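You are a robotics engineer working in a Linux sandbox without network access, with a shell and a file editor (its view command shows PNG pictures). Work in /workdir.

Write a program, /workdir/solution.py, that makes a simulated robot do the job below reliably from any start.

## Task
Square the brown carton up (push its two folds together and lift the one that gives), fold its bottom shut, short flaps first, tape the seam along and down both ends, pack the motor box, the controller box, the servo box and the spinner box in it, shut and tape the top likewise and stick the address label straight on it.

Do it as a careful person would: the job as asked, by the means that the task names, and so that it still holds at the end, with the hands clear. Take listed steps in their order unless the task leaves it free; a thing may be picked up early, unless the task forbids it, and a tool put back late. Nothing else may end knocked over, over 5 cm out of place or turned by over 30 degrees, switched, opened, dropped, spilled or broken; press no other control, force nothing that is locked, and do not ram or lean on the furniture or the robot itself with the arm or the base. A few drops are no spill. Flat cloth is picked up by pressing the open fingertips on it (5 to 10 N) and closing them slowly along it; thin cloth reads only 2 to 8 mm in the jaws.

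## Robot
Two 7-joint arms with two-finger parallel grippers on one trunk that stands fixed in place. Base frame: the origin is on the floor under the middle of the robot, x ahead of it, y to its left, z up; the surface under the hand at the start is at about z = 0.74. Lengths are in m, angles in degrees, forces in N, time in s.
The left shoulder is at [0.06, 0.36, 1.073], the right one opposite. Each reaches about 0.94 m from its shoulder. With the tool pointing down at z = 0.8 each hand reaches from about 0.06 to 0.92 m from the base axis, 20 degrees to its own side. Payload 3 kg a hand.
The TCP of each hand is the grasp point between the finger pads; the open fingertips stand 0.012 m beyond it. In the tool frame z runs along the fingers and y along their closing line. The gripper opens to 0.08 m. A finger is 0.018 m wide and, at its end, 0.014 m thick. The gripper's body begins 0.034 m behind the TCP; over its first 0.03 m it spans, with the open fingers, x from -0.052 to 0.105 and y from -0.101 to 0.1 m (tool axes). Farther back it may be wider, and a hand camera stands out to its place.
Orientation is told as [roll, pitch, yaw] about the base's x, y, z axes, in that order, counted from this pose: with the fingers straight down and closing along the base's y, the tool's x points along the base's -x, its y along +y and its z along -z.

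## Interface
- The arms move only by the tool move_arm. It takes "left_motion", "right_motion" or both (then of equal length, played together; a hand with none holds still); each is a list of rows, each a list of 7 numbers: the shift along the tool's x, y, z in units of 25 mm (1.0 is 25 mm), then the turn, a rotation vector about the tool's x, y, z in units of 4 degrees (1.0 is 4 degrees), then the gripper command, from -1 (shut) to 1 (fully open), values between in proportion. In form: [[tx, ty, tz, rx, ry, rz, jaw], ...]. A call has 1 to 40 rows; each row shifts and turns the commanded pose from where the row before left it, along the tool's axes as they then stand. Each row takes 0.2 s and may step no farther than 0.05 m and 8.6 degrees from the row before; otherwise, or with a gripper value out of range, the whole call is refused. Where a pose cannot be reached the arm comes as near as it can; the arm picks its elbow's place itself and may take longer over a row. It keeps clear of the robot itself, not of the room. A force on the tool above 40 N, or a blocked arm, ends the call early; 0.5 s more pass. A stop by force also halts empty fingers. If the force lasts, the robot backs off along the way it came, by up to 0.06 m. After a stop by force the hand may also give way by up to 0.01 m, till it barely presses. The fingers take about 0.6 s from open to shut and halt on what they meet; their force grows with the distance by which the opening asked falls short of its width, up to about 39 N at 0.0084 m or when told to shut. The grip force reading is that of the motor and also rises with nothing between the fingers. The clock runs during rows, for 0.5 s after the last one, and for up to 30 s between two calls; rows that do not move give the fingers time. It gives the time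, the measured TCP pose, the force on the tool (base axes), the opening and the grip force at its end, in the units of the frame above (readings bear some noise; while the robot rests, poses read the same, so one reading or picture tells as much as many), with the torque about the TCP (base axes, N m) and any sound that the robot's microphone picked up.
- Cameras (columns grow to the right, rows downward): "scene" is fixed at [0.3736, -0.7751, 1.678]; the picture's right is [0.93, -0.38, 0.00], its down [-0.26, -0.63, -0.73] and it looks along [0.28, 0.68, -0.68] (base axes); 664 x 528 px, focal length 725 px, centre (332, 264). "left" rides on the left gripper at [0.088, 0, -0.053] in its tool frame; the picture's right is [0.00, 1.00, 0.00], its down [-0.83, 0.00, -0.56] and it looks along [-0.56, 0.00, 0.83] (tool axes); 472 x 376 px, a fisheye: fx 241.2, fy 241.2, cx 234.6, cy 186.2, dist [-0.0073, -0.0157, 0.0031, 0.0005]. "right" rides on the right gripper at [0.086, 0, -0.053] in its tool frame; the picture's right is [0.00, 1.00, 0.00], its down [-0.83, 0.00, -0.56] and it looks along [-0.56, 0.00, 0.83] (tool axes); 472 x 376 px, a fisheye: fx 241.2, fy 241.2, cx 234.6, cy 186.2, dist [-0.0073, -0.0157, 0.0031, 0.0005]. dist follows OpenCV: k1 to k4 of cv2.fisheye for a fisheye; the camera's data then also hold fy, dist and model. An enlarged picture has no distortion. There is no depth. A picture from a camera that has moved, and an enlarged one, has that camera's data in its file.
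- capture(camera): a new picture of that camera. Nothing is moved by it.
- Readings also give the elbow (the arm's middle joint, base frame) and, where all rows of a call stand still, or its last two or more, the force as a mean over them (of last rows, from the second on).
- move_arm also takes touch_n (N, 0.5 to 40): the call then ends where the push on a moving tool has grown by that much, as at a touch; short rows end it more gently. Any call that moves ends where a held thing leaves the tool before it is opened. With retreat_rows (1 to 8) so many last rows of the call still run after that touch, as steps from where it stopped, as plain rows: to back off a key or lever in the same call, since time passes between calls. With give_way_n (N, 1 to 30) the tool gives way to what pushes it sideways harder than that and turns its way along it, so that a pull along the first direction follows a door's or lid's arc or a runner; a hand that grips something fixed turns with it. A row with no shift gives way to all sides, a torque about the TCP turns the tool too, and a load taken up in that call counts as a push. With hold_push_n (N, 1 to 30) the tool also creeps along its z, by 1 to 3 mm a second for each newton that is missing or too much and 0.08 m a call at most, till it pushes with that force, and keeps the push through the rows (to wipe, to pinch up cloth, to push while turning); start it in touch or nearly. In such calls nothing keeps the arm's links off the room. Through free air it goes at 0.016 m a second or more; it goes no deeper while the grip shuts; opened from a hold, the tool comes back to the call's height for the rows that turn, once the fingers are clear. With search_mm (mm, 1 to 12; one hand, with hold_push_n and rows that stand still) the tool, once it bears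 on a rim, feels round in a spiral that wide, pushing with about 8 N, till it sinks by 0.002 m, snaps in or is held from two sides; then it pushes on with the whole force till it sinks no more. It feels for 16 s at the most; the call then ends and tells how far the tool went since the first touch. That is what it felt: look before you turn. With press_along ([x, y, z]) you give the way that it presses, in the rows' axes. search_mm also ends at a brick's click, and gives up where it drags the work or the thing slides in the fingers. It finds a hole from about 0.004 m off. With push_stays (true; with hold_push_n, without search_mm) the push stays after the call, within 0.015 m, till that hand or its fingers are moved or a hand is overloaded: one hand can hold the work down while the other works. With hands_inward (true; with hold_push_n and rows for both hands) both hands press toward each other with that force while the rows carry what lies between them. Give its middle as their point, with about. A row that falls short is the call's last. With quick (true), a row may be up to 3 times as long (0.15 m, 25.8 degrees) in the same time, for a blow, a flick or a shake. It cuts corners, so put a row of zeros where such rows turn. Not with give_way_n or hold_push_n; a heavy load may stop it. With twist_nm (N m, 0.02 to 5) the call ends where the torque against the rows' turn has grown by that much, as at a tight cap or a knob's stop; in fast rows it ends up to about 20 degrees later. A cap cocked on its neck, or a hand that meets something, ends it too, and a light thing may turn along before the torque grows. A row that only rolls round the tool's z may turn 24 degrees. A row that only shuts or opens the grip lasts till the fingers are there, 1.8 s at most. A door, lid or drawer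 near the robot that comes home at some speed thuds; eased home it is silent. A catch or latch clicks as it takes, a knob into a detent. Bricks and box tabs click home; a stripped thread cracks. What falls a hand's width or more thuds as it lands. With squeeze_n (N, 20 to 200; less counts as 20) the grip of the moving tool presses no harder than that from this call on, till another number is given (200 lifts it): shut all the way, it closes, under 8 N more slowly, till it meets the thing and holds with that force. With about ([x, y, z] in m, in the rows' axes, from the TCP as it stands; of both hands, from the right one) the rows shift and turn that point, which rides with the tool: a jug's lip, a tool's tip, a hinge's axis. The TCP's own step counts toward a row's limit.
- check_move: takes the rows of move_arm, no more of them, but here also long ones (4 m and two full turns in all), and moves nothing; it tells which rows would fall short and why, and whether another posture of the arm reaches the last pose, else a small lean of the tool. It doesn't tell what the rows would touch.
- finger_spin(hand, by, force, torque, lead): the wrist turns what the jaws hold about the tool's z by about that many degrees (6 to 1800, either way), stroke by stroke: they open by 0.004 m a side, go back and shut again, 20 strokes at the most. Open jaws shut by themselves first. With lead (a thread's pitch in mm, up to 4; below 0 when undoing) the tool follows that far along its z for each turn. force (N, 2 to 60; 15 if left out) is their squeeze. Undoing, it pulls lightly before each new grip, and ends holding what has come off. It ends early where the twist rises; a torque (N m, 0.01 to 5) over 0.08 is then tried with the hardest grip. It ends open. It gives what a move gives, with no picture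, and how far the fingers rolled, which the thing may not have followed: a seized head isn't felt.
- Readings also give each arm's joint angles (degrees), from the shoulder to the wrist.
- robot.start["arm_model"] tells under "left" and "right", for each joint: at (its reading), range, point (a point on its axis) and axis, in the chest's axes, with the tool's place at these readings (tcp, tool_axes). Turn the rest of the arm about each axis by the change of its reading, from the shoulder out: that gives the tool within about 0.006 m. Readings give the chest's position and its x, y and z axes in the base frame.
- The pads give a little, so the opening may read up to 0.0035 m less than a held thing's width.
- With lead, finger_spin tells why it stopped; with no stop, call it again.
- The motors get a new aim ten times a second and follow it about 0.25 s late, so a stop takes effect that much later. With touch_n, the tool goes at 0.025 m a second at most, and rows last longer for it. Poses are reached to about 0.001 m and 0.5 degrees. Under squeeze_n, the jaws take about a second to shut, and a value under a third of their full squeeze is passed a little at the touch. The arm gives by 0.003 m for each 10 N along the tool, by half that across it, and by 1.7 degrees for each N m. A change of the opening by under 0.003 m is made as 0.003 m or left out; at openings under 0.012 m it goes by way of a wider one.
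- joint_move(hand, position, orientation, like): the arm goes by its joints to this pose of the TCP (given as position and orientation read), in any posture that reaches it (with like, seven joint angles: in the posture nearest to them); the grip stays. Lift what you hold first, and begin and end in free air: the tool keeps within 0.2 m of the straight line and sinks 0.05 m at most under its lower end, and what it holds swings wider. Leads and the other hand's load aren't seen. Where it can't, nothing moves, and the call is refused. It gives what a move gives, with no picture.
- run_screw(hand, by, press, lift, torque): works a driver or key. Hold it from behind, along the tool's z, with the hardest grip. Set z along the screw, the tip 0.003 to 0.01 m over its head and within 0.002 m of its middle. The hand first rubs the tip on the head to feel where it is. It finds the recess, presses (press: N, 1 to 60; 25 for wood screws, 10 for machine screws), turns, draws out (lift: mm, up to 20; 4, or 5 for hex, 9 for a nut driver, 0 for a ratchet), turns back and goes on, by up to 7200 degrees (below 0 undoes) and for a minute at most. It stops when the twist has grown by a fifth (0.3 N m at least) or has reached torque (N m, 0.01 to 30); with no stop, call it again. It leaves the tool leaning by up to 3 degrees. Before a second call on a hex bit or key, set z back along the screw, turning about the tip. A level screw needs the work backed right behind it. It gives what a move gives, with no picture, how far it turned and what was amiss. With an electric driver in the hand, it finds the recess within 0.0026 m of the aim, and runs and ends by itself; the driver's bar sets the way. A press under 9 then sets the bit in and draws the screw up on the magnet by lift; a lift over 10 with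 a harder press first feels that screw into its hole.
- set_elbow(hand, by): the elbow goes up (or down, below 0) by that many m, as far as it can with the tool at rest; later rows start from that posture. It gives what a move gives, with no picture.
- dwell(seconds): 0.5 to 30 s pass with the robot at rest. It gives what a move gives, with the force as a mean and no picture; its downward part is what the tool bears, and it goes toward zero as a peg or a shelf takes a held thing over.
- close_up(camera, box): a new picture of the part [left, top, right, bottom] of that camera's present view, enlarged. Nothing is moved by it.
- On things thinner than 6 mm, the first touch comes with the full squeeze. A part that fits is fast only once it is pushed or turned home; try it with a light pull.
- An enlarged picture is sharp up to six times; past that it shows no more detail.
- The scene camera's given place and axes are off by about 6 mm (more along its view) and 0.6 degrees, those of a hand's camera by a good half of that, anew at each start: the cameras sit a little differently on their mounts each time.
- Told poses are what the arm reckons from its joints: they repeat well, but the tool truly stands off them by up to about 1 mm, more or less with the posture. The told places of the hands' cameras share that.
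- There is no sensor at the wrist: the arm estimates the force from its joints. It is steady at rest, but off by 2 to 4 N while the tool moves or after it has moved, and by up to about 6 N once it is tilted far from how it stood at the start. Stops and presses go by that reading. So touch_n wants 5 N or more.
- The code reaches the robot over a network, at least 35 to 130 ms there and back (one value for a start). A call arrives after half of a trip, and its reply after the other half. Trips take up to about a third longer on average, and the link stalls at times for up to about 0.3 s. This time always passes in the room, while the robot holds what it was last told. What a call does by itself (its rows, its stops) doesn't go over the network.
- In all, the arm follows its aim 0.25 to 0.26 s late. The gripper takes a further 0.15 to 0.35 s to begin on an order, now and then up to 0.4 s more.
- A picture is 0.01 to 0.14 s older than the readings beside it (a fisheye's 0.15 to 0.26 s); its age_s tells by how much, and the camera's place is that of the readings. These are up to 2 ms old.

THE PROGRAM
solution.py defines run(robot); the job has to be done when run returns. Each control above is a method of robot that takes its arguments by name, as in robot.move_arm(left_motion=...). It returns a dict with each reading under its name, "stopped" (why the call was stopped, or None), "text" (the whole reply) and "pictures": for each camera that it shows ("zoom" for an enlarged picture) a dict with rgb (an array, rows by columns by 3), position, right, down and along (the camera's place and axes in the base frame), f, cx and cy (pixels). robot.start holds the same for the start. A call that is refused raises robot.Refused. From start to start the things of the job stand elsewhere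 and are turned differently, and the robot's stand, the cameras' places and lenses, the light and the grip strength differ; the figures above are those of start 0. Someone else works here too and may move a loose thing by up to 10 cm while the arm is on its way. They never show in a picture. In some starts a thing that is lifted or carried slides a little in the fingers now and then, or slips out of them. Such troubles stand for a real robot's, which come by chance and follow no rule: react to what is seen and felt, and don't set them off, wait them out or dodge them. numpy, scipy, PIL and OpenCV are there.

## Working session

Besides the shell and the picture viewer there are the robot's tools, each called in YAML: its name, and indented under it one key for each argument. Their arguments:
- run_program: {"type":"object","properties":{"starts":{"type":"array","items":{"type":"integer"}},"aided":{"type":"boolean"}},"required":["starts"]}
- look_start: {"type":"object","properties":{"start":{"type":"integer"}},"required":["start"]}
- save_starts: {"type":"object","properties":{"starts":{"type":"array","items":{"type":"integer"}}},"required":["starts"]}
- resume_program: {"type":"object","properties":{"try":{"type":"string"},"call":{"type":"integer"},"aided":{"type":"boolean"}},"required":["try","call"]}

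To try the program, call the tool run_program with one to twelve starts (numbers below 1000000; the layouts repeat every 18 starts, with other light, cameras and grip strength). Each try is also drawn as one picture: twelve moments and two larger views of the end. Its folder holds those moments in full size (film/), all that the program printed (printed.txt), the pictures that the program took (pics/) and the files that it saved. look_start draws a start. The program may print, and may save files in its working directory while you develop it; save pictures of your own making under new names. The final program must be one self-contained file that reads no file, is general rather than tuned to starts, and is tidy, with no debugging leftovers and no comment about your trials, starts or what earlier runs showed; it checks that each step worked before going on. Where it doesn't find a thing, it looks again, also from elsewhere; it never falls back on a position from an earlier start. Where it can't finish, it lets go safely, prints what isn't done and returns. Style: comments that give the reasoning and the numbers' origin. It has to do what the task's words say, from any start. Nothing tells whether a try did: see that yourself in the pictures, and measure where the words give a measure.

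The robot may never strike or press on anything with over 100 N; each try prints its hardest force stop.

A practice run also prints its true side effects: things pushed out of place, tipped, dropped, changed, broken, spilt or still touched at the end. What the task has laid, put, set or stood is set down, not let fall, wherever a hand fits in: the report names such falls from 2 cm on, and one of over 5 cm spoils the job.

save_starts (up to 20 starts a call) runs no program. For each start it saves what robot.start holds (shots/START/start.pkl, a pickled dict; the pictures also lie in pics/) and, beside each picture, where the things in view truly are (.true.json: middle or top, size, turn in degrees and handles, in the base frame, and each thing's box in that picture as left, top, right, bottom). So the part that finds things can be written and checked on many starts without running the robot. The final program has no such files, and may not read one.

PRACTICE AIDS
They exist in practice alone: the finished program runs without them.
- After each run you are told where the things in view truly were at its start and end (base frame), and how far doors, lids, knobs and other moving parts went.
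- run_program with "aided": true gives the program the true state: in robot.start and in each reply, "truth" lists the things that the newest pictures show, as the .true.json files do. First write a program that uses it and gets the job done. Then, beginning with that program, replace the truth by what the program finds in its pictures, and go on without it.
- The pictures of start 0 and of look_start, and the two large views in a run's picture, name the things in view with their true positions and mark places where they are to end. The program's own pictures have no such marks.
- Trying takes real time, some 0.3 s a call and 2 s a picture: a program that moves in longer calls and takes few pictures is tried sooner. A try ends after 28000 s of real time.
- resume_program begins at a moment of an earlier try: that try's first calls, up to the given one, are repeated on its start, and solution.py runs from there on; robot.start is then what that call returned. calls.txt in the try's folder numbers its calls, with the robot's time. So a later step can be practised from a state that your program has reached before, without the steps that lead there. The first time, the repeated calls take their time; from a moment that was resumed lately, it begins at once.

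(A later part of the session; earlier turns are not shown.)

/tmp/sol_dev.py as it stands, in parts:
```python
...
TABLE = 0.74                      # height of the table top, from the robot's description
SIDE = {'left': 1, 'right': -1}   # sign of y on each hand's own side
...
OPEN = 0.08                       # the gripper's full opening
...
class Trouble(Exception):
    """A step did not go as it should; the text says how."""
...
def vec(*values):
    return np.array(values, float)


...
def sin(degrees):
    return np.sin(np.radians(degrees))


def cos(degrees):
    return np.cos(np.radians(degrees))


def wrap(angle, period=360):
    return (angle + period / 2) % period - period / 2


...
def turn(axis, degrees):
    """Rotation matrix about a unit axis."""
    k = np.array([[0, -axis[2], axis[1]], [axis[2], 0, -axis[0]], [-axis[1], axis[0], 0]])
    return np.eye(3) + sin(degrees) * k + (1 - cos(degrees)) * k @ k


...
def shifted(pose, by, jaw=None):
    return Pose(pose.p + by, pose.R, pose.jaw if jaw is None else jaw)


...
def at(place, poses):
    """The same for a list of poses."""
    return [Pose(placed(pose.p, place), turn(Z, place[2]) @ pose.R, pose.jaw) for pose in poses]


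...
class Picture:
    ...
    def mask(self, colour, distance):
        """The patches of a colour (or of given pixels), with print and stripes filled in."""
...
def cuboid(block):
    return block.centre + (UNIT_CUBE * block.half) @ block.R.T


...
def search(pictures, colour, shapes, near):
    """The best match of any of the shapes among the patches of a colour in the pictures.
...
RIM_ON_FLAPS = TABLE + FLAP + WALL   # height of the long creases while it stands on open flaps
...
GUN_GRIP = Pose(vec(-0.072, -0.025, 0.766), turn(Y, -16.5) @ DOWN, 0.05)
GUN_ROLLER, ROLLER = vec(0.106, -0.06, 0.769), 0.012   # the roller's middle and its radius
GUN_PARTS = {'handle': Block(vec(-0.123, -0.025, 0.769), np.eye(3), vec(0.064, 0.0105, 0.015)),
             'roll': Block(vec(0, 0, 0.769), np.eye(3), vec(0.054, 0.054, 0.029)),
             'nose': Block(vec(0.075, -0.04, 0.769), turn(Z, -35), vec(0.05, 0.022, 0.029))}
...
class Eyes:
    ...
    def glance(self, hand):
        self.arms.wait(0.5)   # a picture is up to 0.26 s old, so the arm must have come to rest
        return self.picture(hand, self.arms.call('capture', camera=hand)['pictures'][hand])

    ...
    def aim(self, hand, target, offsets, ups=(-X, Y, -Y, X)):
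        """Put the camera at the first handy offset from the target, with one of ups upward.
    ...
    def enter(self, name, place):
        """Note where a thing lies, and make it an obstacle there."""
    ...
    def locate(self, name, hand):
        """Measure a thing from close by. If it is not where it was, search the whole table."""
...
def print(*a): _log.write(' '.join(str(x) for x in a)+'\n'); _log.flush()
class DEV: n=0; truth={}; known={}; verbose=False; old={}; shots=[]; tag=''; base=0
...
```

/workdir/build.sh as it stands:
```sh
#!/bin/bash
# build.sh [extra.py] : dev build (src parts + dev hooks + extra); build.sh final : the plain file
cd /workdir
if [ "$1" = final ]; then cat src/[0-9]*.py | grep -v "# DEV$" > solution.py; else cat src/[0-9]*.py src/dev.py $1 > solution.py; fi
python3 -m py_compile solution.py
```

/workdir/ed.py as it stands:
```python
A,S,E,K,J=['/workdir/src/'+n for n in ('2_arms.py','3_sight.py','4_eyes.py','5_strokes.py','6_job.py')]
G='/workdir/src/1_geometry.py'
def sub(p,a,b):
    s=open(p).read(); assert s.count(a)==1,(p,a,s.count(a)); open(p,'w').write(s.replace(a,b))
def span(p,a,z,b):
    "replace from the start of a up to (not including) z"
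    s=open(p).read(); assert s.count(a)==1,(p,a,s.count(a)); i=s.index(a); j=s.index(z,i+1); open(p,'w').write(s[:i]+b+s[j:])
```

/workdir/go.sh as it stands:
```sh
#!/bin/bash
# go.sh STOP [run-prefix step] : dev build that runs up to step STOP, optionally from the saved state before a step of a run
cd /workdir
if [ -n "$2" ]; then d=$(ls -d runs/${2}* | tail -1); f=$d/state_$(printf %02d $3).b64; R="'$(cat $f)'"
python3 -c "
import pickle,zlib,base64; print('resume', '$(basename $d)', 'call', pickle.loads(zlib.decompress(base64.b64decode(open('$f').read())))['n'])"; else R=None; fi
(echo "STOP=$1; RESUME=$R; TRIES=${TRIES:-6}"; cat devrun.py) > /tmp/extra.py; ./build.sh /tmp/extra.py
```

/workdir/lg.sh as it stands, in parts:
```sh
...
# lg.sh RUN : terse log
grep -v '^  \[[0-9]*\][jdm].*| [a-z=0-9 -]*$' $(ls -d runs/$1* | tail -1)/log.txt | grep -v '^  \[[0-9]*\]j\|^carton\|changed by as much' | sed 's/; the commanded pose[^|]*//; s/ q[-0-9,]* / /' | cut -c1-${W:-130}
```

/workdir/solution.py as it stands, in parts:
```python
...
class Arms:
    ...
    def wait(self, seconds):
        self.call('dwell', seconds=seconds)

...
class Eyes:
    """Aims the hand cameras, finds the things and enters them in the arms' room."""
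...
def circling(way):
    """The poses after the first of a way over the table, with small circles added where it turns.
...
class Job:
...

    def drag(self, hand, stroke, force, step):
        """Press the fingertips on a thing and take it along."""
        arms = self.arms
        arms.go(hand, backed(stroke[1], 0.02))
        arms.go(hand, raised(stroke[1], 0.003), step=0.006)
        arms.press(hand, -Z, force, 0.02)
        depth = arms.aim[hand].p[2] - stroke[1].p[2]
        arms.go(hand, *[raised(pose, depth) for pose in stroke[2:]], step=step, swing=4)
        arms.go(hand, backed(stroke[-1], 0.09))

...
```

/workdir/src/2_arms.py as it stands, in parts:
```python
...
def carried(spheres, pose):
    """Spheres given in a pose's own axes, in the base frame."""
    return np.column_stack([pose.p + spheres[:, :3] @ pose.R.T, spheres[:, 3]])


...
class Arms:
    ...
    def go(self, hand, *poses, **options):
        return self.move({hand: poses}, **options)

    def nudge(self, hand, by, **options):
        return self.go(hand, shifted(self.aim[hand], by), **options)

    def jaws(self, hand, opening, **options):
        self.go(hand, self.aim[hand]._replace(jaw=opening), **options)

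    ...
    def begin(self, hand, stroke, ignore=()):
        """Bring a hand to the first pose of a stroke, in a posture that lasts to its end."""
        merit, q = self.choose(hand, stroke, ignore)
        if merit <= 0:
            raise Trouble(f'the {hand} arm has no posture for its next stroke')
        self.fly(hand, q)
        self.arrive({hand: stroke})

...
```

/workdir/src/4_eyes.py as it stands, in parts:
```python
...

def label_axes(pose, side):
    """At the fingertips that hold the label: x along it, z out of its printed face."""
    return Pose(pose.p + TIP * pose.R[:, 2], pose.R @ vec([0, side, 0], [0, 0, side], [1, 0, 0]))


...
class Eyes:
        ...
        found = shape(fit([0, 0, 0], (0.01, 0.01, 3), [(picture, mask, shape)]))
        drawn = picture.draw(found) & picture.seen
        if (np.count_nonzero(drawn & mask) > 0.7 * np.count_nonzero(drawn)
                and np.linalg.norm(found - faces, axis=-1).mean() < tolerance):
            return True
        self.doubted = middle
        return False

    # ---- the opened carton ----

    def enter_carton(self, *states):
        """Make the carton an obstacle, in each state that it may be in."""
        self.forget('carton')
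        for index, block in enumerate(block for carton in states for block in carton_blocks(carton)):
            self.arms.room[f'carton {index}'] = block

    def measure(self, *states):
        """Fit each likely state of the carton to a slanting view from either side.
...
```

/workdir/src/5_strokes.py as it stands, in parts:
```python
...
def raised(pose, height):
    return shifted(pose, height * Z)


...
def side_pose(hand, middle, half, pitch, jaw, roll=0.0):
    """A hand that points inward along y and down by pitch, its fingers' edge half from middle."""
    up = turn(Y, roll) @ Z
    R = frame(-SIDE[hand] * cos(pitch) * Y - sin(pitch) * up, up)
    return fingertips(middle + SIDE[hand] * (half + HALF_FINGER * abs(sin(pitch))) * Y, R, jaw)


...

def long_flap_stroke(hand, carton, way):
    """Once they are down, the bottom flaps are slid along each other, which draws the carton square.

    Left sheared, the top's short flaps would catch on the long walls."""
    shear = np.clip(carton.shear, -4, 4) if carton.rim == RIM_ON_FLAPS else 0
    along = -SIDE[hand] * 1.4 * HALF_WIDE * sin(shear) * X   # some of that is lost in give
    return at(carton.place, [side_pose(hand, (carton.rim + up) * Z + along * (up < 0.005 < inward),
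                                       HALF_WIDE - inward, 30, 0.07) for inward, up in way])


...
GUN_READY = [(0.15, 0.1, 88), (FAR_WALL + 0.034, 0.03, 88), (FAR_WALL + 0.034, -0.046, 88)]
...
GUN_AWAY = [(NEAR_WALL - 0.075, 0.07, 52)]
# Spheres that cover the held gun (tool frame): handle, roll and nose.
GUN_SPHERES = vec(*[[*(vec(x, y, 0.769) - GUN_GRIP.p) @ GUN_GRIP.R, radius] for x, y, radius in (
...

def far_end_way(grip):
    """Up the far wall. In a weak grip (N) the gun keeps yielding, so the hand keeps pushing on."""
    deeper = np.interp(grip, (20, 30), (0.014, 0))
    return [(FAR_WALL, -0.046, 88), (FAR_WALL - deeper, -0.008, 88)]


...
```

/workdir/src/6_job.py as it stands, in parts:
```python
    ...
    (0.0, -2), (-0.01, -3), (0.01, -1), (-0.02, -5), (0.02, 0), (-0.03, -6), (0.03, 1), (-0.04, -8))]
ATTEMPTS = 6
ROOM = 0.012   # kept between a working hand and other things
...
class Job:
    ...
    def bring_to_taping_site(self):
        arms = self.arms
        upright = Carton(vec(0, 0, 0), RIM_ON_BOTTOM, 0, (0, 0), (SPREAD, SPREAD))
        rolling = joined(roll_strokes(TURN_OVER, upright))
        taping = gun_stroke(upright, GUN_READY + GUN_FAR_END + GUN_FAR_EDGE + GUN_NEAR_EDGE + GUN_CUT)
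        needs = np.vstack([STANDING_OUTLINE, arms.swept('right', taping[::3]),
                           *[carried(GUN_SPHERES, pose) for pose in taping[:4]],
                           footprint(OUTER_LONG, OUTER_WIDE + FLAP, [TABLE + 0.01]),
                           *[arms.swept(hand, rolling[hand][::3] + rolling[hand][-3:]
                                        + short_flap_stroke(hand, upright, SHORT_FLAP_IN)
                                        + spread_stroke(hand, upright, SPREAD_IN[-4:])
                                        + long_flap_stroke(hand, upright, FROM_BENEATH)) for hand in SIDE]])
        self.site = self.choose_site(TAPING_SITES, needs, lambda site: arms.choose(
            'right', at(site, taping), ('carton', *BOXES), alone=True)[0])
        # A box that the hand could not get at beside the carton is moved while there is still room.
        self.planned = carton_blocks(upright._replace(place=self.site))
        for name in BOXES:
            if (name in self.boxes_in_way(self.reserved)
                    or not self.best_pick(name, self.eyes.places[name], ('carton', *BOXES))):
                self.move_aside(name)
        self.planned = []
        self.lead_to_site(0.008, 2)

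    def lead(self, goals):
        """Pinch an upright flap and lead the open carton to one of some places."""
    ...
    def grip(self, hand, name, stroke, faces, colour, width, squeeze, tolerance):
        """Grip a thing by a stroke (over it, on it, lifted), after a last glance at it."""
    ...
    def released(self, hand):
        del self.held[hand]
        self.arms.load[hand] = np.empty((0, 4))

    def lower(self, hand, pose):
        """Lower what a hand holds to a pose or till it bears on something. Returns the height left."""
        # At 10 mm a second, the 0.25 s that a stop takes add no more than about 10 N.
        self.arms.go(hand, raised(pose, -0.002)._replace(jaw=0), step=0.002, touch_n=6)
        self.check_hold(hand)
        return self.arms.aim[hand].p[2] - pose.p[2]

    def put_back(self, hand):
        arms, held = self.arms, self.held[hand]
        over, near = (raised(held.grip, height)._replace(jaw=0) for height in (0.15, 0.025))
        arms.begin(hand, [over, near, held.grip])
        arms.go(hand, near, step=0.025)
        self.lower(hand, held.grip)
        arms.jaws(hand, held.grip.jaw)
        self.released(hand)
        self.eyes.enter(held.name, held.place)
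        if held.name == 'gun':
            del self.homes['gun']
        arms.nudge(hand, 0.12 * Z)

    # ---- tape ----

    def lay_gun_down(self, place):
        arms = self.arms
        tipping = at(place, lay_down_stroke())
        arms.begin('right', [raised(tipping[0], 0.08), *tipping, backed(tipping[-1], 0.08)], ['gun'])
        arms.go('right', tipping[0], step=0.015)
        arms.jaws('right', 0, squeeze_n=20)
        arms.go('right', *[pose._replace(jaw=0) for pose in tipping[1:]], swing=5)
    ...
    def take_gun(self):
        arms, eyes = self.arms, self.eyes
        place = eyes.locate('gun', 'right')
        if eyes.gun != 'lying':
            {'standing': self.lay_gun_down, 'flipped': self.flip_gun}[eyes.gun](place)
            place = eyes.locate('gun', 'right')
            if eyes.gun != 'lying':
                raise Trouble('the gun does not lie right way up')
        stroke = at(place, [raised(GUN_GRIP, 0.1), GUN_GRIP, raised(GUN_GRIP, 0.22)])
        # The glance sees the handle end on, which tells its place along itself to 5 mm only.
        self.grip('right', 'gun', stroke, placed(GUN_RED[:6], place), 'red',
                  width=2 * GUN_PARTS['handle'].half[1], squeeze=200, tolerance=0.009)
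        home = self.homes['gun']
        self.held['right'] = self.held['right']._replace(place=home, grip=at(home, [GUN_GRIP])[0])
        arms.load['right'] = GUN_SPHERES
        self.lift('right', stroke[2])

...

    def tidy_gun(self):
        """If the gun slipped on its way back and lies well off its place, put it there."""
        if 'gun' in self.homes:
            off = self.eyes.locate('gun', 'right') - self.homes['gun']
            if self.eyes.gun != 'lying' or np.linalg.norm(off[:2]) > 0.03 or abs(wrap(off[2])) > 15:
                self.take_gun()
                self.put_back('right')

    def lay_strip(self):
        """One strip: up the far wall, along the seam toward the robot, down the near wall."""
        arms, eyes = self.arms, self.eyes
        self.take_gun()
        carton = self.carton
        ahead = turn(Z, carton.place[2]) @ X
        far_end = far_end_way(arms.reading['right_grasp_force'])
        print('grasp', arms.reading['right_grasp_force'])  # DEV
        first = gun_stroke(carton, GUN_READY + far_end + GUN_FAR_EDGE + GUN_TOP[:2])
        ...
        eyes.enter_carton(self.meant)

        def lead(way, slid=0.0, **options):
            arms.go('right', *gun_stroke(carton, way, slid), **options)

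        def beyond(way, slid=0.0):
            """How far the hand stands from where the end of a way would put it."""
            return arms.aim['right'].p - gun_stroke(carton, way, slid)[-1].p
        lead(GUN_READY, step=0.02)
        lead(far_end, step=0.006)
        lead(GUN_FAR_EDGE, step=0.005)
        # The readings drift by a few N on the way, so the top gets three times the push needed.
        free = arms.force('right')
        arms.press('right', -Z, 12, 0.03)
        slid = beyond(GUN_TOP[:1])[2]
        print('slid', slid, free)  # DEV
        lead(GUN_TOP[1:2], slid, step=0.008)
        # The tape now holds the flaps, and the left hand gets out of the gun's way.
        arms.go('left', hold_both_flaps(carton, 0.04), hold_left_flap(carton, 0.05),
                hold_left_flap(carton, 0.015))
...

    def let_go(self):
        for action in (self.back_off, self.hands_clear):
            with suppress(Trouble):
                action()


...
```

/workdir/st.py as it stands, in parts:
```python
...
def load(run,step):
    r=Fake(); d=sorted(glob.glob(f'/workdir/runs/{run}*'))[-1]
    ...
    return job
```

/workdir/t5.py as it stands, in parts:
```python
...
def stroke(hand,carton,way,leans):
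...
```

```bash
cd /workdir && awk '/^== 4/,/^== 6/' runs/096_start41/log.txt | grep -v ']j\|]d\|^spot' | sed 's/ q[-0-9,]* / /' | cut -c1-150 | tail -16;  awk '/^== 5/,/^== 6/' runs/090_start29/log.txt | grep -v ']j\|]d\|^spot' | sed 's/ q[-0-9,]* / /' | cut -c1-150 | tail -7
```

```text
  [223]m L 783,419,795 F1,-0,2 w0  |  spinner(774,420,760,y-38,t0)
  [224]m L 753,419,880 F-1,0,-1 w0  | 
  [230]m L 524,-40,1062 F1,-1,-1 w50  | 
  [231]m L 525,-40,972 F1,0,0 w50  | 
  [232]m L 525,-40,972 F1,0,0 w3  | lb=100 lw=89
  [233]m L 613,80,972 F-1,-1,-1 w3  | kt=0 lw=87
  [234]m L 613,80,972 F-1,-2,-1 w50  | 
  [235]m L 613,79,1042 F1,-1,-2 w50  | 
carton 0.85 [ 0.611  0.004 -1.675] sh2 [98. 98.] [ 0. -0.] err 1.5,1.5,0.3 true lw87 [100, 100, 0, 0, 0, 0, 0, 0]
== 5 fold the bottom's long flaps (after call 242, t=376.8, real 218)
  [249]m L 616,156,1088 F-1,-3,-1 w70 R 606,-148,1088 F1,-2,0 w70  | 
  [250]m L 615,145,959 F-1,-4,-1 w70 R 606,-138,958 F-0,-2,-2 w70  | 
  [251]m L 611,47,927 F5,-2,8 w69 R 611,-37,927 F-5,-4,14 w70  | kb=91 kt=1 fb=91 lw=88 C=604,-72,864,y-2,t90
  [253]m L 615,156,1078 F-2,-3,-3 w70 R 606,-148,1077 F0,-1,-1 w70  | kb=53 kt=0 fb=53 ft=1 C=604,-74,864,y-2,t90
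carton 0.89 [ 0.611  0.005 -1.25 ] sh2 [98. 98.] [54. 52.] err 1.3,2.1,0.8 true lw88 [100, 100, 53, 53, 0, 0, 0, 1]
== 6 tape the bottom (after call 263, t=427.2, real 245)
== 5 fold the bottom's long flaps (after call 225, t=320.0, real 155)
  [232]m L 614,152,1088 F-3,0,4 w70 R 601,-150,1088 F-1,-3,3 w70  | 
  [233]m L 614,142,959 F-1,-1,5 w70 R 601,-140,958 F-2,-2,5 w70  | 
  [234]m L 606,44,927 F2,1,12 w70 R 611,-40,927 F-3,-4,15 w70  | kb=91 kt=1 fb=91 lw=90 C=604,-74,864,y-3,t90
  [236]m L 614,152,1078 F-2,-1,4 w70 R 601,-150,1078 F-1,-2,5 w70  | kb=54 fb=54 C=603,-74,864,y-3,t90
carton 0.94 [ 0.607  0.002 -3.251] sh1 [98. 98.] [53. 53.] err -0.1,-0.6,-0.3 true lw90 [100, 100, 54, 54, 0, 0, 1, 0]
== 6 tape the bottom (after call 246, t=368.8, real 177)
```

```bash
cd /workdir && python3 - <<'E'
from ed import *
span(K,"def long_flap_stroke(hand, carton, way):","    return at(carton.place, [side_pose(hand, (carton.rim + up)",'''def long_flap_stroke(hand, carton, way):
    """Once they are down, the bottom flaps are slid along each other, which draws the carton square.

    The folded short flaps leave it 3 degrees of play, and leading it takes that up; the top's
    short flaps would then catch on the long walls. 5.5 mm of each hand undo so much."""
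    shear = np.clip(carton.shear / 1.5, -1, 1) if carton.rim == RIM_ON_FLAPS else 0
    along = -SIDE[hand] * 0.0055 * shear * X
''')
E
grep -n -A9 "^def long_flap_stroke" src/5_strokes.py | tail -4; sed -n 193,271p src/6_job.py; grep -B9 -A3 '^\[183\]' runs/096_start51/log.txt | cut -c1-150; grep -A3 '^\[183\]\|\[20[3-6]\]' runs/096_start51/log.txt | grep -o '\[[0-9]*\].* q[-0-9,]*' | head
```

```text
123-    along = -SIDE[hand] * 0.0055 * shear * X
124-    return at(carton.place, [side_pose(hand, (carton.rim + up) * Z + along * (up < 0.005 < inward),
125-                                       HALF_WIDE - inward, 30, 0.07) for inward, up in way])
126-
    def picks(self, name, place, ignore=()):
        """The ways to pick a box up as its slot requires: (gap to other things, stroke) for each."""
        slot, (width, length, height) = SLOTS[name], self.eyes.sizes[name]
        grip = box_pose(slot, TABLE, height, min((length if slot.lengthwise else width) + 0.02, OPEN))
        others = self.arms.blocks(('table', name, *ignore)) + self.planned
        picks = []
        for quarter in range(4):
            if width == length or quarter % 2 == slot.lengthwise:
                stroke = at(place + vec(0, 0, 90 * quarter), [raised(grip, 0.08), grip, raised(grip, 0.15)])
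                spheres = self.arms.swept('left', between(*stroke[1:], 5) + stroke[1:2])
                picks.append((clearance(others, spheres[:, :3], spheres[:, 3]), stroke))
        return picks

    def best_pick(self, name, place, ignore=()):
        """The handiest of those strokes, or None if the arm can make none of them."""
        merit, stroke = highest(
            (min(self.arms.choose('left', stroke, [name], alone=True)[0], gap / ROOM), stroke)
            for gap, stroke in self.picks(name, place, ignore))
        return stroke if merit > 0.2 else None

    def move_aside(self, name):
        """Slide a box to a spot on the left hand's side that is free and where it can be picked up."""
        arms, eyes = self.arms, self.eyes
        start = eyes.locate(name, 'left')
        width, length, height = eyes.sizes[name]
        outline = footprint(width / 2, length / 2, [TABLE + height / 2])

        def worth(spot):
            spheres = spheres_at(spot, outline)
            to_work = sphere_gap(spheres[:, :3], spheres[:, 3], self.reserved[:, :3], self.reserved[:, 3])
            room = min(arms.gap(spheres, ('table', name)) - 0.015, to_work,
                       max(gap for gap, _ in self.picks(name, spot)) + 0.02)
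            return min(room, 0.035) - 0.05 * np.linalg.norm(spot - start)
        spots = [vec(x, y, start[2]) for x, y in product(np.arange(0.37, 0.78, 0.025),
                                                         np.arange(0.12, 0.46, 0.025))]
        spots = sorted(spots, key=worth, reverse=True)[:6]
        # Pressed in the middle of its top, a box would tip rather than slide.
        behind = 0.018 * turn(Z, -start[2]) @ unit((start - spots[0]) * vec(1, 1, 0))
        top = (TABLE + height) * Z
        # Spread along the box the fingers also keep it from turning; shut, they fit in any way round.
        grips = [fingertips(top + behind * X, turn(Z, yaw) @ DOWN, length - 0.028) for yaw in (0, 180)]
        grips += [fingertips(top + behind + HALF_FINGER * sin(lean) * Z,
                             turn(Z, yaw - start[2]) @ turn(Y, -lean) @ DOWN, 0.0)
                  for lean in (0, 20, 35, 50) for yaw in (-90, 90, 0, -45, 45, -135, 135)]
        hand, stroke, goal = self.reach_for_slide(name, outline, start, spots,
                                                  [('left', grip) for grip in grips])
        if not eyes.unmoved(hand, cuboid(arms.room[name]), BOXES[name].colour, 0.005):
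            raise Trouble(f'the {name} has been moved')
        self.drag(hand, stroke, 6, 0.005)
        eyes.enter(name, goal)
        eyes.locate(name, hand)

    def topple(self, name):
        """Tip a box that has landed on a narrow face over its lower edge, toward the freer side."""
        arms, eyes = self.arms, self.eyes
        width, length, height = eyes.sizes[name]
        edge, options = vec(width / 2, 0, TABLE), []
        landing = footprint(height / 2, length / 2, [TABLE + width / 2]) + vec((width + height) / 2, 0, 0, 0)
        for way, yaw, lean in product((0, 180), (0, 180), (0, -20)):
            place = eyes.places[name] + vec(0, 0, way)
            grip = fingertips((TABLE + height + HALF_FINGER * sin(-lean)) * Z,
                              turn(Y, lean) @ turn(Z, yaw) @ DOWN, 0.02)
            # 10 degrees past its balance it falls by itself.
            arc = [Pose(edge + turn(Y, angle) @ (grip.p - edge), turn(Y, angle) @ grip.R, grip.jaw)
                   for angle in np.linspace(0, heading(vec(height, width)) + 10, 5)]
            stroke = at(place, [backed(grip, 0.09), *arc])
            gap = min(arms.gap(spheres_at(place, landing), ('table', name)),
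                      arms.gap(arms.swept('left', stroke[:2]), ('table', name)),
                      arms.gap(arms.swept('left', stroke[2:]), (name,)))
            options.append((min(arms.choose('left', stroke, [name])[0], gap / ROOM), stroke, place))
        merit, stroke, place = highest(options)
        if merit < 0.1:
            return self.move_aside(name)
        arms.begin('left', stroke, [name])
        self.drag('left', stroke, 11, 0.005)
        eyes.enter(name, vec(*spheres_at(place, landing).mean(0)[:2], place[2]))

    # ---- squaring the carton up ----

  [173]j L 343,405,865 F-1,1,0 w80 q12,14,-20,140,4,81,10  | 
  [174]j L 565,164,880 F-1,-0,0 w80 q18,16,3,129,-1,35,-25  | 
  [175]m L 564,165,880 F-2,-0,0 w57  | 
  [176]d  | 
  [178]m L 565,165,810 F-1,2,1 w57  | 
  [179]m L 565,165,793 F-0,1,1 w57  | 
  [180]m L 564,165,791 F-0,1,1 w57  | 
  [181]m L 564,165,790 F-1,2,4 w57  | 
  [182]m L 564,165,790 F-2,2,6 w57  | 
[183]m L 566,199,790 F-2,-0,1 w57 q15,27,2,130,-2,23,-28 STOP stopped in row 10 (left hand): the force on the tool passed its limit at 40 N (the readi
Trouble: stopped in row 10 (left hand): the force on the tool passed its limit at 40 N (the readings are from after the stop); the commanded pose is n
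  [184]d  | 
  [185]m L 565,199,979 F1,2,-2 w57  | 
[183]m L 566,199,790 F-2,-0,1 w57 q15,27,2,130,-2,23,-28
[208]j L 589,226,908 F-1,-0,-2 w57 q13,18,-0,118,6,56,9
```

```bash
cd /workdir && cut -c1-120 runs/089_start30/printed.txt | head -5; for f in runs/0[7-9]*/log.txt; do awk -v f=$f '/^== /{s=$2} /STOP.*limit at/{print substr(f,6,11), "s" s, substr($0,1,60)}' $f; done | sed 's/ q[-0-9,]*//' | grep -v start43 | cut -c1-70 | head -30; echo; python3 - <<'E'
import re,glob
for f in sorted(glob.glob('/workdir/runs/0[7-9]*/log.txt')):
    ev=[];st=0
    for l in open(f):
        if l.startswith('== '): st=int(l.split()[1])
        m=re.search(r'\[(\d+)\].*gun@r\((-?\d+),(-?\d+),(-?\d+)\)',l)
        if m and (abs(int(m[2])+37)>7 or abs(int(m[3])-17)>6 or abs(int(m[4])-7)>8): ev.append(f's{st}[{m[1]}]{m[2]},{m[3]},{m[4]}')
    if ev: print(f[14:25],*ev[:3])
E
```

```text
Trouble: stopped in row 13 (left hand): the force on the tool passed its limit at 40 N (the readings are from after the 
The carton is packed, taped and labelled.
071_start3/ s [68]m L 406,73,753 F1,-0,2 w30 R 434,
072_start3/ s [70]m L 406,67,754 F1,0,3 w30 R 434,
074_start3/ s [109]m R 434,-273,770 F3,-2,-1 w80 
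075_start3/ s9 [371]m L 629,254,790 F1,0,3 w57 STOP 
075_start3/ s9 [400]m L 624,260,790 F2,0,3 w57 STOP 
075_start3/ s9 [429]m L 630,255,790 F1,-0,3 w57 STOP
077_start11 s4 [229]m L 548,243,790 F0,-1,2 w57 STOP
077_start11 s4 [251]m L 552,243,790 F1,-1,0 w57 STOP
081_start13 s2 [344]m R 433,7,899 F-1,-4,1 w80 STOP s
081_start15 s4 [188]m L 682,290,782 F-1,-1,1 w14 STOP s
096_start41 s14 [547]m L 491,15,851 F2,-3,2 w80 R 74
096_start42 s14 [516]m L 490,-4,848 F0,-4,3 w80 R 74
096_start51 s4 [183]m L 566,199,790 F-2,-0,1 w57 STO

096_start43 s6[359]-77,-8,17 s6[361]-78,-6,17 s6[363]-75,8,16
```

```bash
cd /workdir && python3 - <<'E'
from ed import *
# --- model of the held gun
sub(E,"""def label_axes(pose, side):""",'''def in_gun_hand(points, slid=0.0, droop=0.0):
    """Points of the gun in the tool frame, once it has slid out along its handle and its nose has sunk."""
    return (points + slid * X - GUN_GRIP.p) @ turn(Y, droop).T @ GUN_GRIP.R


def label_axes(pose, side):''')
sub(E,"""    # ---- the opened carton ----
""",'''    def gun_slide(self):
        """How far the held gun has slid out of the fingers along its handle.

        The handle's end lies right over the hand's camera, and comes into view from 25 mm on."""
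        picture, handle = self.glance('right'), cuboid(GUN_PARTS['handle'])
        red = picture.mask('red', 0.1)

        def match(slide):
            return picture.match(picture.tool.p + in_gun_hand(handle, *slide) @ picture.tool.R.T, red)
        slid, droop = max(product(np.arange(0.01, 0.13, 0.005), range(-15, 46, 5)), key=match)
        print('gun_slide', round(slid, 3), droop, round(match((slid, droop)), 2))  # DEV
        return slid if slid > 0.025 else 0.0

    # ---- the opened carton ----
''')
span(K,"# Spheres that cover the held gun (tool frame)","def far_end_way(",'''# Spheres that cover the gun: handle, roll and nose.
GUN_SPHERES = vec(*[[x, y, 0.769, radius] for x, y, radius in (
    (-0.17, -0.025, 0.02), (-0.135, -0.025, 0.02), (0.022, 0.022, 0.036), (-0.022, 0.022, 0.036),
    (0.022, -0.022, 0.036), (-0.022, -0.022, 0.036), (0.065, -0.033, 0.035), (0.098, -0.052, 0.03))])


def gun_load(slid=0.0, droop=0.0):
    return np.column_stack([in_gun_hand(GUN_SPHERES[:, :3], slid, droop), GUN_SPHERES[:, 3]])


def slid_gun_stroke(slid, droop):
    """Lay down a gun that has slid out and may droop: the hand sinks in an arc about its nose."""
    length = GUN_ROLLER[0] - GUN_GRIP.p[0] + slid
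    return [shifted(GUN_GRIP, vec(length * (1 - cos(angle)) - slid, 0, length * sin(angle)))
            for angle in np.linspace(droop, 0, 7)]


''')
sub(J,"*[carried(GUN_SPHERES, pose) for pose in taping[:4]]","*[carried(gun_load(), pose) for pose in taping[:4]]")
sub(J,"arms.load['right'] = GUN_SPHERES","arms.load['right'] = gun_load()")
span(J,"    def put_back(self, hand):","    # ---- tape ----",'''    def put_back(self, hand):
        arms, held = self.arms, self.held[hand]
        way = [raised(held.grip, 0.125), held.grip]
        if held.name == 'gun' and (slid := self.eyes.gun_slide()):
            # The less of the handle is left to bear against the hand, the farther the nose may sink.
            droop = np.interp(slid, (0.025, 0.1), (20, 60))
            way = at(held.place, slid_gun_stroke(slid, droop))
            way.insert(0, raised(way[0], 0.04))
            with suppress(Trouble):
                arms.nudge(hand, slid * Z, step=0.012)
            arms.load[hand] = np.vstack([gun_load(slid, share * droop) for share in (0, 0.5, 1)])
        above = [raised(pose, 0.025)._replace(jaw=0) for pose in way]
        arms.begin(hand, above + way[-1:])
        arms.go(hand, *above[1:], step=0.025 if len(way) == 2 else 0.01)
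        self.lower(hand, way[-1])
        arms.jaws(hand, held.grip.jaw)
        self.released(hand)
        self.eyes.enter(held.name, held.place)
        arms.nudge(hand, 0.12 * Z)

''')
span(J,"    def tidy_gun(self):","    def lay_strip(self):",'''    def tidy_gun(self):
        """If the gun slipped on its way back and lies well off its place, put it there."""
        for _ in range(3):
            off = self.eyes.locate('gun', 'right') - self.homes['gun']
            if self.eyes.gun == 'lying' and np.linalg.norm(off[:2]) < 0.03 and abs(wrap(off[2])) < 15:
                return
            self.take_gun()
            self.put_back('right')
        raise Trouble('the gun does not stay in its place')

''')
sub(J,"""        lead(GUN_READY, step=0.02)
""","""        lead(GUN_READY, step=0.02)
        if eyes.gun_slide():
            raise Trouble('the gun has slid in the fingers')
""")
sub(J,'''    def let_go(self):
        for action in (self.back_off, self.hands_clear):
            with suppress(Trouble):
                action()
''','''    def set_down(self):
        """What could not be put back is lowered from the resting hand till it bears, and left there."""
        for hand in list(self.held):
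            pose = self.arms.aim[hand]
            self.lower(hand, raised(pose, TABLE + 0.025 - pose.p[2]))
            self.arms.jaws(hand, OPEN)
            self.released(hand)
            self.arms.go(hand, pose._replace(jaw=OPEN))

    def let_go(self):
        for action in (self.back_off, self.hands_clear, self.set_down):
            with suppress(Trouble):
                action()
''')
E
grep -n "homes" src/*.py; sed -n 233,300p src/2_arms.py; sed -n 324,388p src/2_arms.py; grep -n "self.drag(" src/6_job.py
```

```text
src/6_job.py:92:        self.homes = {}                    # where things lay when they were first picked up
src/6_job.py:529:        self.homes.setdefault(name, self.eyes.places[name])
src/6_job.py:594:        goal = self.homes.get('gun', place) - 0.08 * X
src/6_job.py:626:        home = self.homes['gun']
src/6_job.py:641:            off = self.eyes.locate('gun', 'right') - self.homes['gun']
src/6_job.py:719:            dropped, flat = name in self.homes and not look, eyes.sizes[name] == BOXES[name].size
src/6_job.py:746:        arms, home = self.arms, self.homes[name]
src/6_job.py:774:        if name in self.homes:
    def postures(self, hand, stroke, ignore=()):
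        """Postures in which a stroke (a list of poses) can be begun, with a merit for each.

        Each is followed through the stroke as the arm would. Merit 1 means ample room to
        joint limits, singularities and obstacles; under 0, the stroke cannot be made.
        Returns merits (n) and the postures at the stroke's poses (n, poses, 7), best first."""
        reach = stroke[0].p - SHOULDERS[hand]
        natural = vec(-SIDE[hand] * heading(reach), 25, 0, 110, 0, 60, -45)
        seeds = natural + vec(70, 50, 90, 45, 135, 45, 150) * self.random.uniform(-1, 1, (120, 7))
        q, miss = pursue(hand, np.vstack([self.joints(hand), seeds]), stroke[0], 25)
        path, at_poses = [q[miss < 5e-4]], [0]
        for a, b in zip(stroke, stroke[1:]):
            for pose in between(a, b, steps_between(a, b, 0.04, 12)):
                if len(path[-1]):
                    q, miss = pursue(hand, path[-1], pose, 3)
                    path = [earlier[miss < 0.002] for earlier in path + [q]]
            at_poses.append(len(path) - 1)
        path = np.stack(path, 1)
        if not len(path):
            return np.empty(0), path
        q = path.reshape(-1, 7)
        centres, radii = self.body(hand, q)
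        links = slice(2, len(LINK_SPHERES))
        J = jacobian(hand, *chain(hand, q))
        margins = np.stack([
            (np.minimum(q - RANGES[:, 0], RANGES[:, 1] - q).min(1) - 1) / 14,
            (140 - q[:, 5]) / 15,     # bent back farther, the hand's camera meets the forearm
            np.sqrt(np.linalg.eigvalsh(J @ np.swapaxes(J, 1, 2))[:, 0].clip(0)) / 0.07,
            clearance(self.blocks(ignore), centres[:, links], radii[links]) / 0.04,
            self.own_gap(centres, radii) / 0.04], -1).reshape(len(path), -1, 5).min(1).clip(max=1)
        # Among equals, take what is near the present posture and keeps the elbow high.
        detour = np.abs(path[:, 0] - self.joints(hand)).mean(1) + np.abs(path[:, 0, 2]) / 3
        merits = margins.min(1) * (0.7 + 0.3 * margins.mean(1)) * np.exp(-detour / 600)
        order = np.argsort(-merits)
        return merits[order], path[order][:, at_poses]

    def apart(self, hand, paths, other_paths):
        """Least gap (n, m) between the arms for each pairing of their paths of postures."""
        def spheres(arm, q):
            moments = np.linspace(0, q.shape[1] - 1, 12).round().astype(int)
            centres, radii = self.body(arm, q[:, moments].reshape(-1, 7))
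            return centres.reshape(len(q), 12, -1, 3), radii
        (a, a_radii), (b, b_radii) = spheres(hand, paths), spheres(OTHER[hand], other_paths)
        return sphere_gap(a[:, None], a_radii, b[None], b_radii).min(-1)

    def choose(self, hand, stroke, ignore=(), alone=False):
        """The best merit and starting posture for one arm's stroke while the other stays."""
        merits, paths = self.postures(hand, stroke, ignore)
        if not len(merits):
            return -1.0, None
        if not alone:
            gaps = self.apart(hand, paths, self.joints(OTHER[hand])[None, None])[:, 0]
            merits = np.minimum(merits, (gaps - 0.01) / 0.05 + 0.01 * merits)
        return merits.max(), paths[merits.argmax(), 0]

    def begin(self, hand, stroke, ignore=()):
        """Bring a hand to the first pose of a stroke, in a posture that lasts to its end."""
        merit, q = self.choose(hand, stroke, ignore)
        if merit <= 0:
            raise Trouble(f'the {hand} arm has no posture for its next stroke')
        self.fly(hand, q)
        self.arrive({hand: stroke})

    def arrive(self, strokes):
        """Make up the last millimetres after a flight, and give the fingers time to get there."""
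        self.move({hand: [stroke[0]] * 3 for hand, stroke in strokes.items()})

    def choose_both(self, strokes, ignore=()):
    def park(self, hand):
        """High above the table's near corner, out of the other arm's way."""
        self.begin(hand, [Pose(vec(0.45, 0.33 * SIDE[hand], 1.1), DOWN)])

    # ---- free flight ----

    def route(self, hand, start, goal):
        """Postures joined by straight, free joint motions (two random trees, then shortcuts)."""
        ends = self.flight_gap(hand, np.array([start, goal]))

        def free(a, b):
            q = np.linspace(a, b, int(np.abs(b - a).max() / 2.5) + 2)
            # Close to an end that is itself tight, it is enough not to come any nearer.
            allowed = np.minimum(*[gap - 0.002 + 0.0006 * np.abs(q - end).max(1)
                                   for gap, end in zip(ends, (start, goal))])
            return (self.flight_gap(hand, q) > allowed.clip(max=FLIGHT_GAP)).all()

        if free(start, goal):
            return [start, goal]
        trees = [[[start]], [[goal]]]     # each node is kept as its way from the root
        for attempt in range(2500):
            own, far = trees[attempt % 2], trees[1 - attempt % 2]
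            target = start + (goal - start) * self.random.uniform()
            target = target + self.random.normal(0, 25 + attempt / 20, 7)
            target = np.clip(target, RANGES[:, 0] + 5, RANGES[:, 1] - 5)
            way = min(own, key=lambda nodes: np.abs(nodes[-1] - target).sum())
            stride = target - way[-1]
            node = way[-1] + stride * min(1, self.random.uniform(10, 45) / np.abs(stride).max())
            if not free(way[-1], node):
                continue
            own.append(way + [node])
            rest = min(far, key=lambda nodes: np.abs(nodes[-1] - node).sum())
            if free(node, rest[-1]):
                nodes = (own[-1] + rest[::-1])[::-1 if attempt % 2 else 1]
                short, i = [start], 0
                while i < len(nodes) - 1:
                    i = next(j for j in range(len(nodes) - 1, i, -1)
                             if j == i + 1 or free(nodes[i], nodes[j]))
                    short.append(nodes[i])
                return short
        raise Trouble(f'the {hand} arm finds no free way')

    def fly(self, hand, goal):
        """Go to a posture by joint moves, each so short that the robot has no choice of path.

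        Where the robot refuses one, the rest is planned anew, in shorter strides."""
        for stride in (50, 25, 12):
            nodes = self.route(hand, self.joints(hand), goal)
            with suppress(self.robot.Refused):
                for a, b in zip(nodes, nodes[1:]):
                    for q in np.linspace(a, b, int(np.ceil(np.abs(b - a).max() / stride)) + 1)[1:]:
                        self.take_posture(hand, q)
                return
        raise Trouble(f'the robot refuses the way of the {hand} arm')

    def take_posture(self, hand, q):
        origins, axes = chain(hand, q[None])
        angles = Rotation.from_matrix(axes[0, 7] @ DOWN).as_euler('xyz', degrees=True)
        reply = self.call('joint_move', hand=hand, position=origins[0, 7].tolist(),
                          orientation=angles.tolist(), like=q.tolist())
        self.settle(hand)
        if reply['stopped']:
            raise Trouble(reply['stopped'])


241:        self.drag(hand, stroke, 6, 0.005)
267:        self.drag('left', stroke, 11, 0.005)
292:                self.drag(hand, stroke[:2] + circling(stroke[1:]), 9, 0.02)
```

```bash
cd /workdir && python3 - <<'E'
from ed import *
sub(J,"arms.go(hand, *above[1:], step=0.025 if len(way) == 2 else 0.01)","arms.go(hand, *above[1:], step=0.02)")
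sub(J,"def drag(self, hand, stroke, force, step):","def drag(self, hand, stroke, force, **options):")
sub(J,"""        arms.go(hand, *[raised(pose, depth) for pose in stroke[2:]], step=step, swing=4)
""","""        if arms.go(hand, *[raised(pose, depth) for pose in stroke[2:]], swing=4, **options):
            raise Trouble('what the hand slides has jammed')
""")
sub(J,"self.drag(hand, stroke, 6, 0.005)","self.drag(hand, stroke, 6, step=0.005, touch_n=15)")
sub(J,"self.drag('left', stroke, 11, 0.005)","self.drag('left', stroke, 11, step=0.005)")
sub(J,"circling(stroke[1:]), 9, 0.02)","circling(stroke[1:]), 9, step=0.02)")
sub(J,"goal = self.homes.get('gun', place) - 0.08 * X","goal = self.homes.get('gun', place) - 0.08 * X")
E
cat > /tmp/slide.py <<'E'
_gs=Eyes.gun_slide; SL=[0.04,0.07,0.105]
def _gs2(s):
    import inspect
    if SL and inspect.stack()[1].function=='lay_strip':
        a=s.arms; d=SL.pop(0); z=a.aim['right'].p[2]
        a.nudge('right',(TABLE+0.21-z)*Z,step=0.02)
        a.nudge('right',-0.04*Z,step=0.002,touch_n=6); a.nudge('right',0.002*Z)
        a.jaws('right',0.027); a.wait(0.5); a.nudge('right',d*Z,step=0.02); a.jaws('right',0,squeeze_n=200); a.wait(1)
        if z>a.aim['right'].p[2]: a.nudge('right',(z-a.aim['right'].p[2])*Z,step=0.02)
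        print('EMULATED',d)
    return _gs(s)
Eyes.gun_slide=_gs2
E
./go.sh 6 096_start43 6 && cat /tmp/slide.py >> solution.py
```

```text
resume 096_start43 call 260
```

resume_program:
  try: "096_start43"
  call: 260
  aided: true

```text
start 43: the program ran to its end; ended at 857 s after 286 calls; force stops 0; side effects: none; picture: runs/103_start43/film.png
truly, at the start (base frame, m): motor box middle [0.69, 0.205, 0.759], turned -90.0 degrees; brown carton inside top [0.62, 0.046, 0.818], turned -170.0 degrees; controller box middle [0.503, 0.197, 0.752], turned -101.0 degrees; servo box middle [0.79, 0.185, 0.755], turned -85.0 degrees; spinner box middle [0.775, 0.322, 0.76], turned 117.0 degrees; address label middle [0.881, 0.314, 0.815], turned -71.0 degrees; brown carton back top flap middle [0.496, -0.107, 0.751], turned to 0.0 degrees (shut 90.0, open 0.0); brown carton right top flap middle [0.46, -0.109, 0.744], turned to -0.0 degrees (shut 90.0, open 0.0); brown carton back wall middle [0.48, -0.022, 0.751], turned to 178.0 degrees (shut 90.0, open 0.0); brown carton right wall middle [0.445, -0.028, 0.744], turned to 2.0 degrees (shut 90.0, open 0.0); brown carton front top flap middle [0.643, -0.08, 0.742], turned to 0.0 degrees (shut 90.0, open 0.0); brown carton left top flap middle [0.677, -0.07, 0.748], turned to 0.0 degrees (shut 90.0, open 0.0); brown carton back bottom flap middle [0.465, 0.063, 0.751], turned to 0.0 degrees (shut 90.0, open 0.0); brown carton left wall middle [0.662, 0.011, 0.748], turned to 2.0 degrees (shut 90.0, open 0.0); brown carton right bottom flap middle [0.431, 0.053, 0.744], turned to -0.0 degrees (shut 90.0, open 0.0); brown carton front bottom flap middle [0.612, 0.09, 0.742], turned to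 0.0 degrees (shut 90.0, open 0.0)
truly, at the end (base frame, m): brown carton middle [0.603, -0.078, 0.864], turned -2.0 degrees; motor box middle [0.649, 0.251, 0.759], turned -89.0 degrees; brown carton inside top [0.605, -0.001, 0.906], turned -2.0 degrees; controller box middle [0.498, 0.215, 0.752], turned -101.0 degrees; servo box middle [0.79, 0.185, 0.755], turned -85.0 degrees; spinner box middle [0.775, 0.322, 0.76], turned 117.0 degrees; address label middle [0.881, 0.314, 0.815], turned -71.0 degrees; brown carton right bottom flap middle [0.683, -0.002, 0.901], turned to 100.2 degrees (shut 90.0, open 0.0); brown carton left bottom flap middle [0.534, 0.0, 0.902], turned to 99.6 degrees (shut 90.0, open 0.0); brown carton front bottom flap middle [0.604, -0.039, 0.912], turned to 90.5 degrees (shut 90.0, open 0.0); brown carton right wall middle [0.72, -0.004, 0.864], turned to 87.4 degrees (shut 90.0, open 0.0); brown carton left wall middle [0.497, 0.003, 0.864], turned to 87.4 degrees (shut 90.0, open 0.0); brown carton back bottom flap middle [0.613, 0.038, 0.912], turned to 90.6 degrees (shut 90.0, open 0.0); brown carton back wall middle [0.614, 0.076, 0.864], turned to 92.6 degrees (shut 90.0, open 0.0); brown carton right top flap middle [0.719, -0.004, 0.782], turned to 1.3 degrees (shut 90.0, open 0.0); brown carton left top flap middle [0.497, 0.003, 0.782], turned to 0.0 degrees (shut 90.0, open 0.0)
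truly, parts that move: brown carton back top flap turns from 90 (shut) to 0 (open) degrees: 0 at the start, 0 to 1.8 on the way, 1.8 at the end; brown carton right top flap turns from 90 (shut) to 0 (open) degrees: -0 at the start, -0 to 5.9 on the way, 1.3 at the end; brown carton back wall turns from 90 (shut) to 0 (open) degrees: 178 at the start, 45 to 178 on the way, 92.6 at the end; brown carton right wall turns from 90 (shut) to 0 (open) degrees: 2 at the start, 2 to 135 on the way, 87.4 at the end; brown carton front top flap turns from 90 (shut) to 0 (open) degrees: 0 at the start, -0.7 to 1.5 on the way, 0.5 at the end; brown carton left top flap turns from 90 (shut) to 0 (open) degrees: 0 at the start, 0 to 0 on the way, 0 at the end; brown carton back bottom flap turns from 90 (shut) to 0 (open) degrees: 0 at the start, 0 to 90.7 on the way, 90.6 at the end; brown carton left wall turns from 90 (shut) to 0 (open) degrees: 2 at the start, 2 to 135 on the way, 87.4 at the end
```

```bash
cd /workdir && grep 'EMUL\|gun_slide\|Trouble\|STOP\|untaped\|spot gun\|FAILED\|gun@\|gun(' runs/103*/log.txt | sed 's/ q[-0-9,]* / /; s/STOP stopped.*|/STOP/' | cut -c1-110 | head -70
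```

```text
spot gun 0.96 [ 0.784 -0.387  3.871] err 0.4,2.5,0.9
  [273]m R 714,-417,987 F-1,-0,-3 w22  |  gun@r(-34,18,7)
  [279]m L 536,-3,1050 F2,1,-1 w80 R 788,-16,1195 F1,2,-1 w22  |  gun@r(-36,17,8)
[286]m R 782,-15,930 F0,1,-1 w22 STOP kb=87 fb=87
  [288]m R 783,-15,933 F3,-0,2 w27  | rt=6 gun@r(-46,11,10)
  [289]d  |  gun(795,-19,886,y175,t90)
  [290]m R 783,-16,973 F2,2,4 w27  | kb=86 fb=86 gun(794,-19,889,y173,t90)
  [292]d  |  gun@r(-81,9,20)
  [293]m R 782,-15,1048 F2,1,-2 w22  | kt=0 gun@r(-80,17,21)
EMULATED 0.04
gun_slide 0.05 -5 0.74
Trouble: the gun has slid in the fingers.
gun_slide 0.05 -5 0.76
[306]m R 680,-418,871 F-0,-2,3 w0 STOP  gun(748,-455,769,y32,t0)
Trouble: stopped in row 7 (right hand): the held thing left the tool; the commanded pose is now the measured o
spot gun 0.95 [ 0.774 -0.429 33.465] err 0.7,2.7,1.5
  [329]m R 728,-489,986 F0,-0,-3 w22  |  gun@r(-34,18,8)
  [334]j R 798,-119,1064 F-2,-1,-1 w22  |  gun@r(-35,17,7)
[343]m R 784,-15,930 F1,0,0 w22 STOP kb=88 fb=86
  [345]m R 784,-15,933 F2,0,4 w27  |  gun@r(-46,10,10)
  [346]d  |  gun(795,-19,886,y174,t90)
  [347]m R 783,-16,1002 F2,0,3 w27  | kb=87 gun(793,-19,889,y175,t90)
[350]m R 783,-16,1048 F1,-1,-3 w22  |  JUMP gun(803,-19,936,y13,t90)
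EMULATED 0.07
gun_slide 0.075 5 0.6
Trouble: the gun has slid in the fingers.
[354]m R 783,-16,1178 F-1,2,-3 w22  | ft=2 JUMP gun(803,-19,1066,y13,t90)
gun_slide 0.075 0 0.56
[358]m R 783,-17,1253 F0,2,0 w22  |  JUMP gun(804,-19,1141,y11,t90)
[359]j R 698,14,1330 F0,1,0 w22  |  JUMP gun(804,-7,1295,y-16,t58)
[360]j R 594,-66,1493 F0,-2,-2 w22  |  JUMP gun(687,-41,1551,y7,t40)
[361]j R 718,-416,1015 F1,0,-3 w22  |  JUMP gun(820,-392,973,y4,t22)
  [362]m R 718,-416,1015 F-0,-1,-2 w22  |  gun(821,-390,976,y4,t21)
[363]m R 642,-420,792 F1,-2,1 w22  |  JUMP gun(752,-395,782,y4,t5)
[364]m R 643,-420,768 F0,0,-0 w22 STOP  JUMP gun(753,-395,769,y4,t0)
spot gun 0.97 [ 0.788 -0.383  4.526] err 0.9,2.2,0.5
[387]m R 718,-414,947 F-0,-0,2 w0 STOP  JUMP gun(709,-436,769,y23,t0)
Trouble: stopped in row 10 (right hand): the held thing left the tool; the commanded pose is now the measured 
spot gun 0.90 [ 0.739 -0.414 23.516] err 0.6,1.5,0.5
  [408]m R 683,-466,986 F-0,-0,-3 w22  |  gun@r(-35,17,7)
  [419]m R 783,-15,1048 F1,1,-2 w22  |  gun@r(-36,17,7)
[421]m R 782,-14,931 F1,1,-1 w22 STOP kb=87 fb=86
  [423]m R 782,-14,933 F3,1,3 w27  |  gun@r(-47,11,10)
  [424]d  |  gun(794,-18,886,y175,t90)
  [425]m R 782,-14,1038 F1,0,3 w27  |  gun(792,-18,890,y177,t90)
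[428]m R 782,-14,1047 F1,2,-3 w22  |  JUMP gun(801,-18,901,y10,t90)
EMULATED 0.105
gun_slide 0.12 0 0.64
Trouble: the gun has slid in the fingers.
[432]m R 781,-15,1177 F0,1,-1 w22  |  JUMP gun(801,-19,1031,y9,t90)
gun_slide 0.12 0 0.65
[436]m R 781,-16,1298 F0,0,-1 w22  |  JUMP gun(802,-19,1151,y11,t90)
[437]j R 790,-201,1153 F-1,0,-1 w22  |  JUMP gun(851,-252,1029,y-48,t70)
[438]j R 724,-348,1090 F-1,1,-3 w22  |  JUMP gun(834,-415,1018,y-36,t50)
[439]j R 743,-416,1088 F1,-1,-5 w22  |  JUMP gun(847,-392,986,y4,t45)
  [440]m R 743,-413,1089 F-1,-1,-4 w22  |  gun(848,-388,989,y4,t44)
[441]m R 597,-422,792 F-0,0,3 w22  |  JUMP gun(743,-394,782,y4,t5)
[442]m R 598,-422,766 F-0,-0,2 w22  |  JUMP gun(744,-395,769,y4,t0)
spot gun 0.97 [ 0.779 -0.384  4.088] err 0.7,1.7,0.1
  [466]m R 709,-415,985 F-0,1,-5 w22  |  gun@r(-36,17,8)
  [473]m L 534,-6,1050 F0,2,-1 w80 R 789,-14,1194 F-1,1,-1 w22  |  gun@r(-37,17,6)
gun_slide 0.01 -5 0.78
[505]m R 316,8,969 F-4,3,0 w22  heard: rip |  gun@r(-35,18,7)
gun_slide 0.015 0 0.78
  [531]m R 713,-417,884 F3,2,1 w50  |  gun(750,-397,769,y4,t0)
untaped []
```

```bash
cd /workdir && python3 - <<'E'
from ed import *
sub(J,"ATTEMPTS = 6","ATTEMPTS = 10")
import re,glob,collections
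seen=collections.defaultdict(list)
for f in sorted(glob.glob('/workdir/runs/0[7-9]*/log.txt')):
    st=0;L=open(f).read().split('\n')
    for i,l in enumerate(L):
        if l.startswith('== '): st=int(l.split()[1])
        if 'left the tool' in l and l.startswith('['):
            m=re.search(r'\[(\d+)\](.) (.) (\d+),(-?\d+),(\d+)',l); seen[f[14:-8]].append(f's{st}{m[2]}{m[3]}({m[4]},{m[5]},{m[6]})')
for k,v in seen.items(): print(k,*v[:7])
E
sed -i 's/TRIES:-6/TRIES:-10/' go.sh
```

```text
075_start5 s6mR(694,-466,864) s10mL(558,352,850)
077_start11 s11jL(634,261,938)
077_start4 s9mL(666,263,835)
077_start9 s6mR(675,-350,912) s6mR(670,-382,924)
090_start18 s10mL(726,346,821)
090_start24 s6mR(735,-401,986)
094_start17 s9mL(538,245,949)
096_start43 s6mR(893,-411,952) s9jL(685,228,954)
096_start45 s6mR(676,-354,890) s11mL(686,431,851)
096_start46 s6jR(586,-285,930) s12mL(778,275,924)
096_start51 s6mR(620,-448,898) s18jL(643,83,968)
```

```bash
cd /workdir; ./go.sh 20
```

```text
(no output)
```

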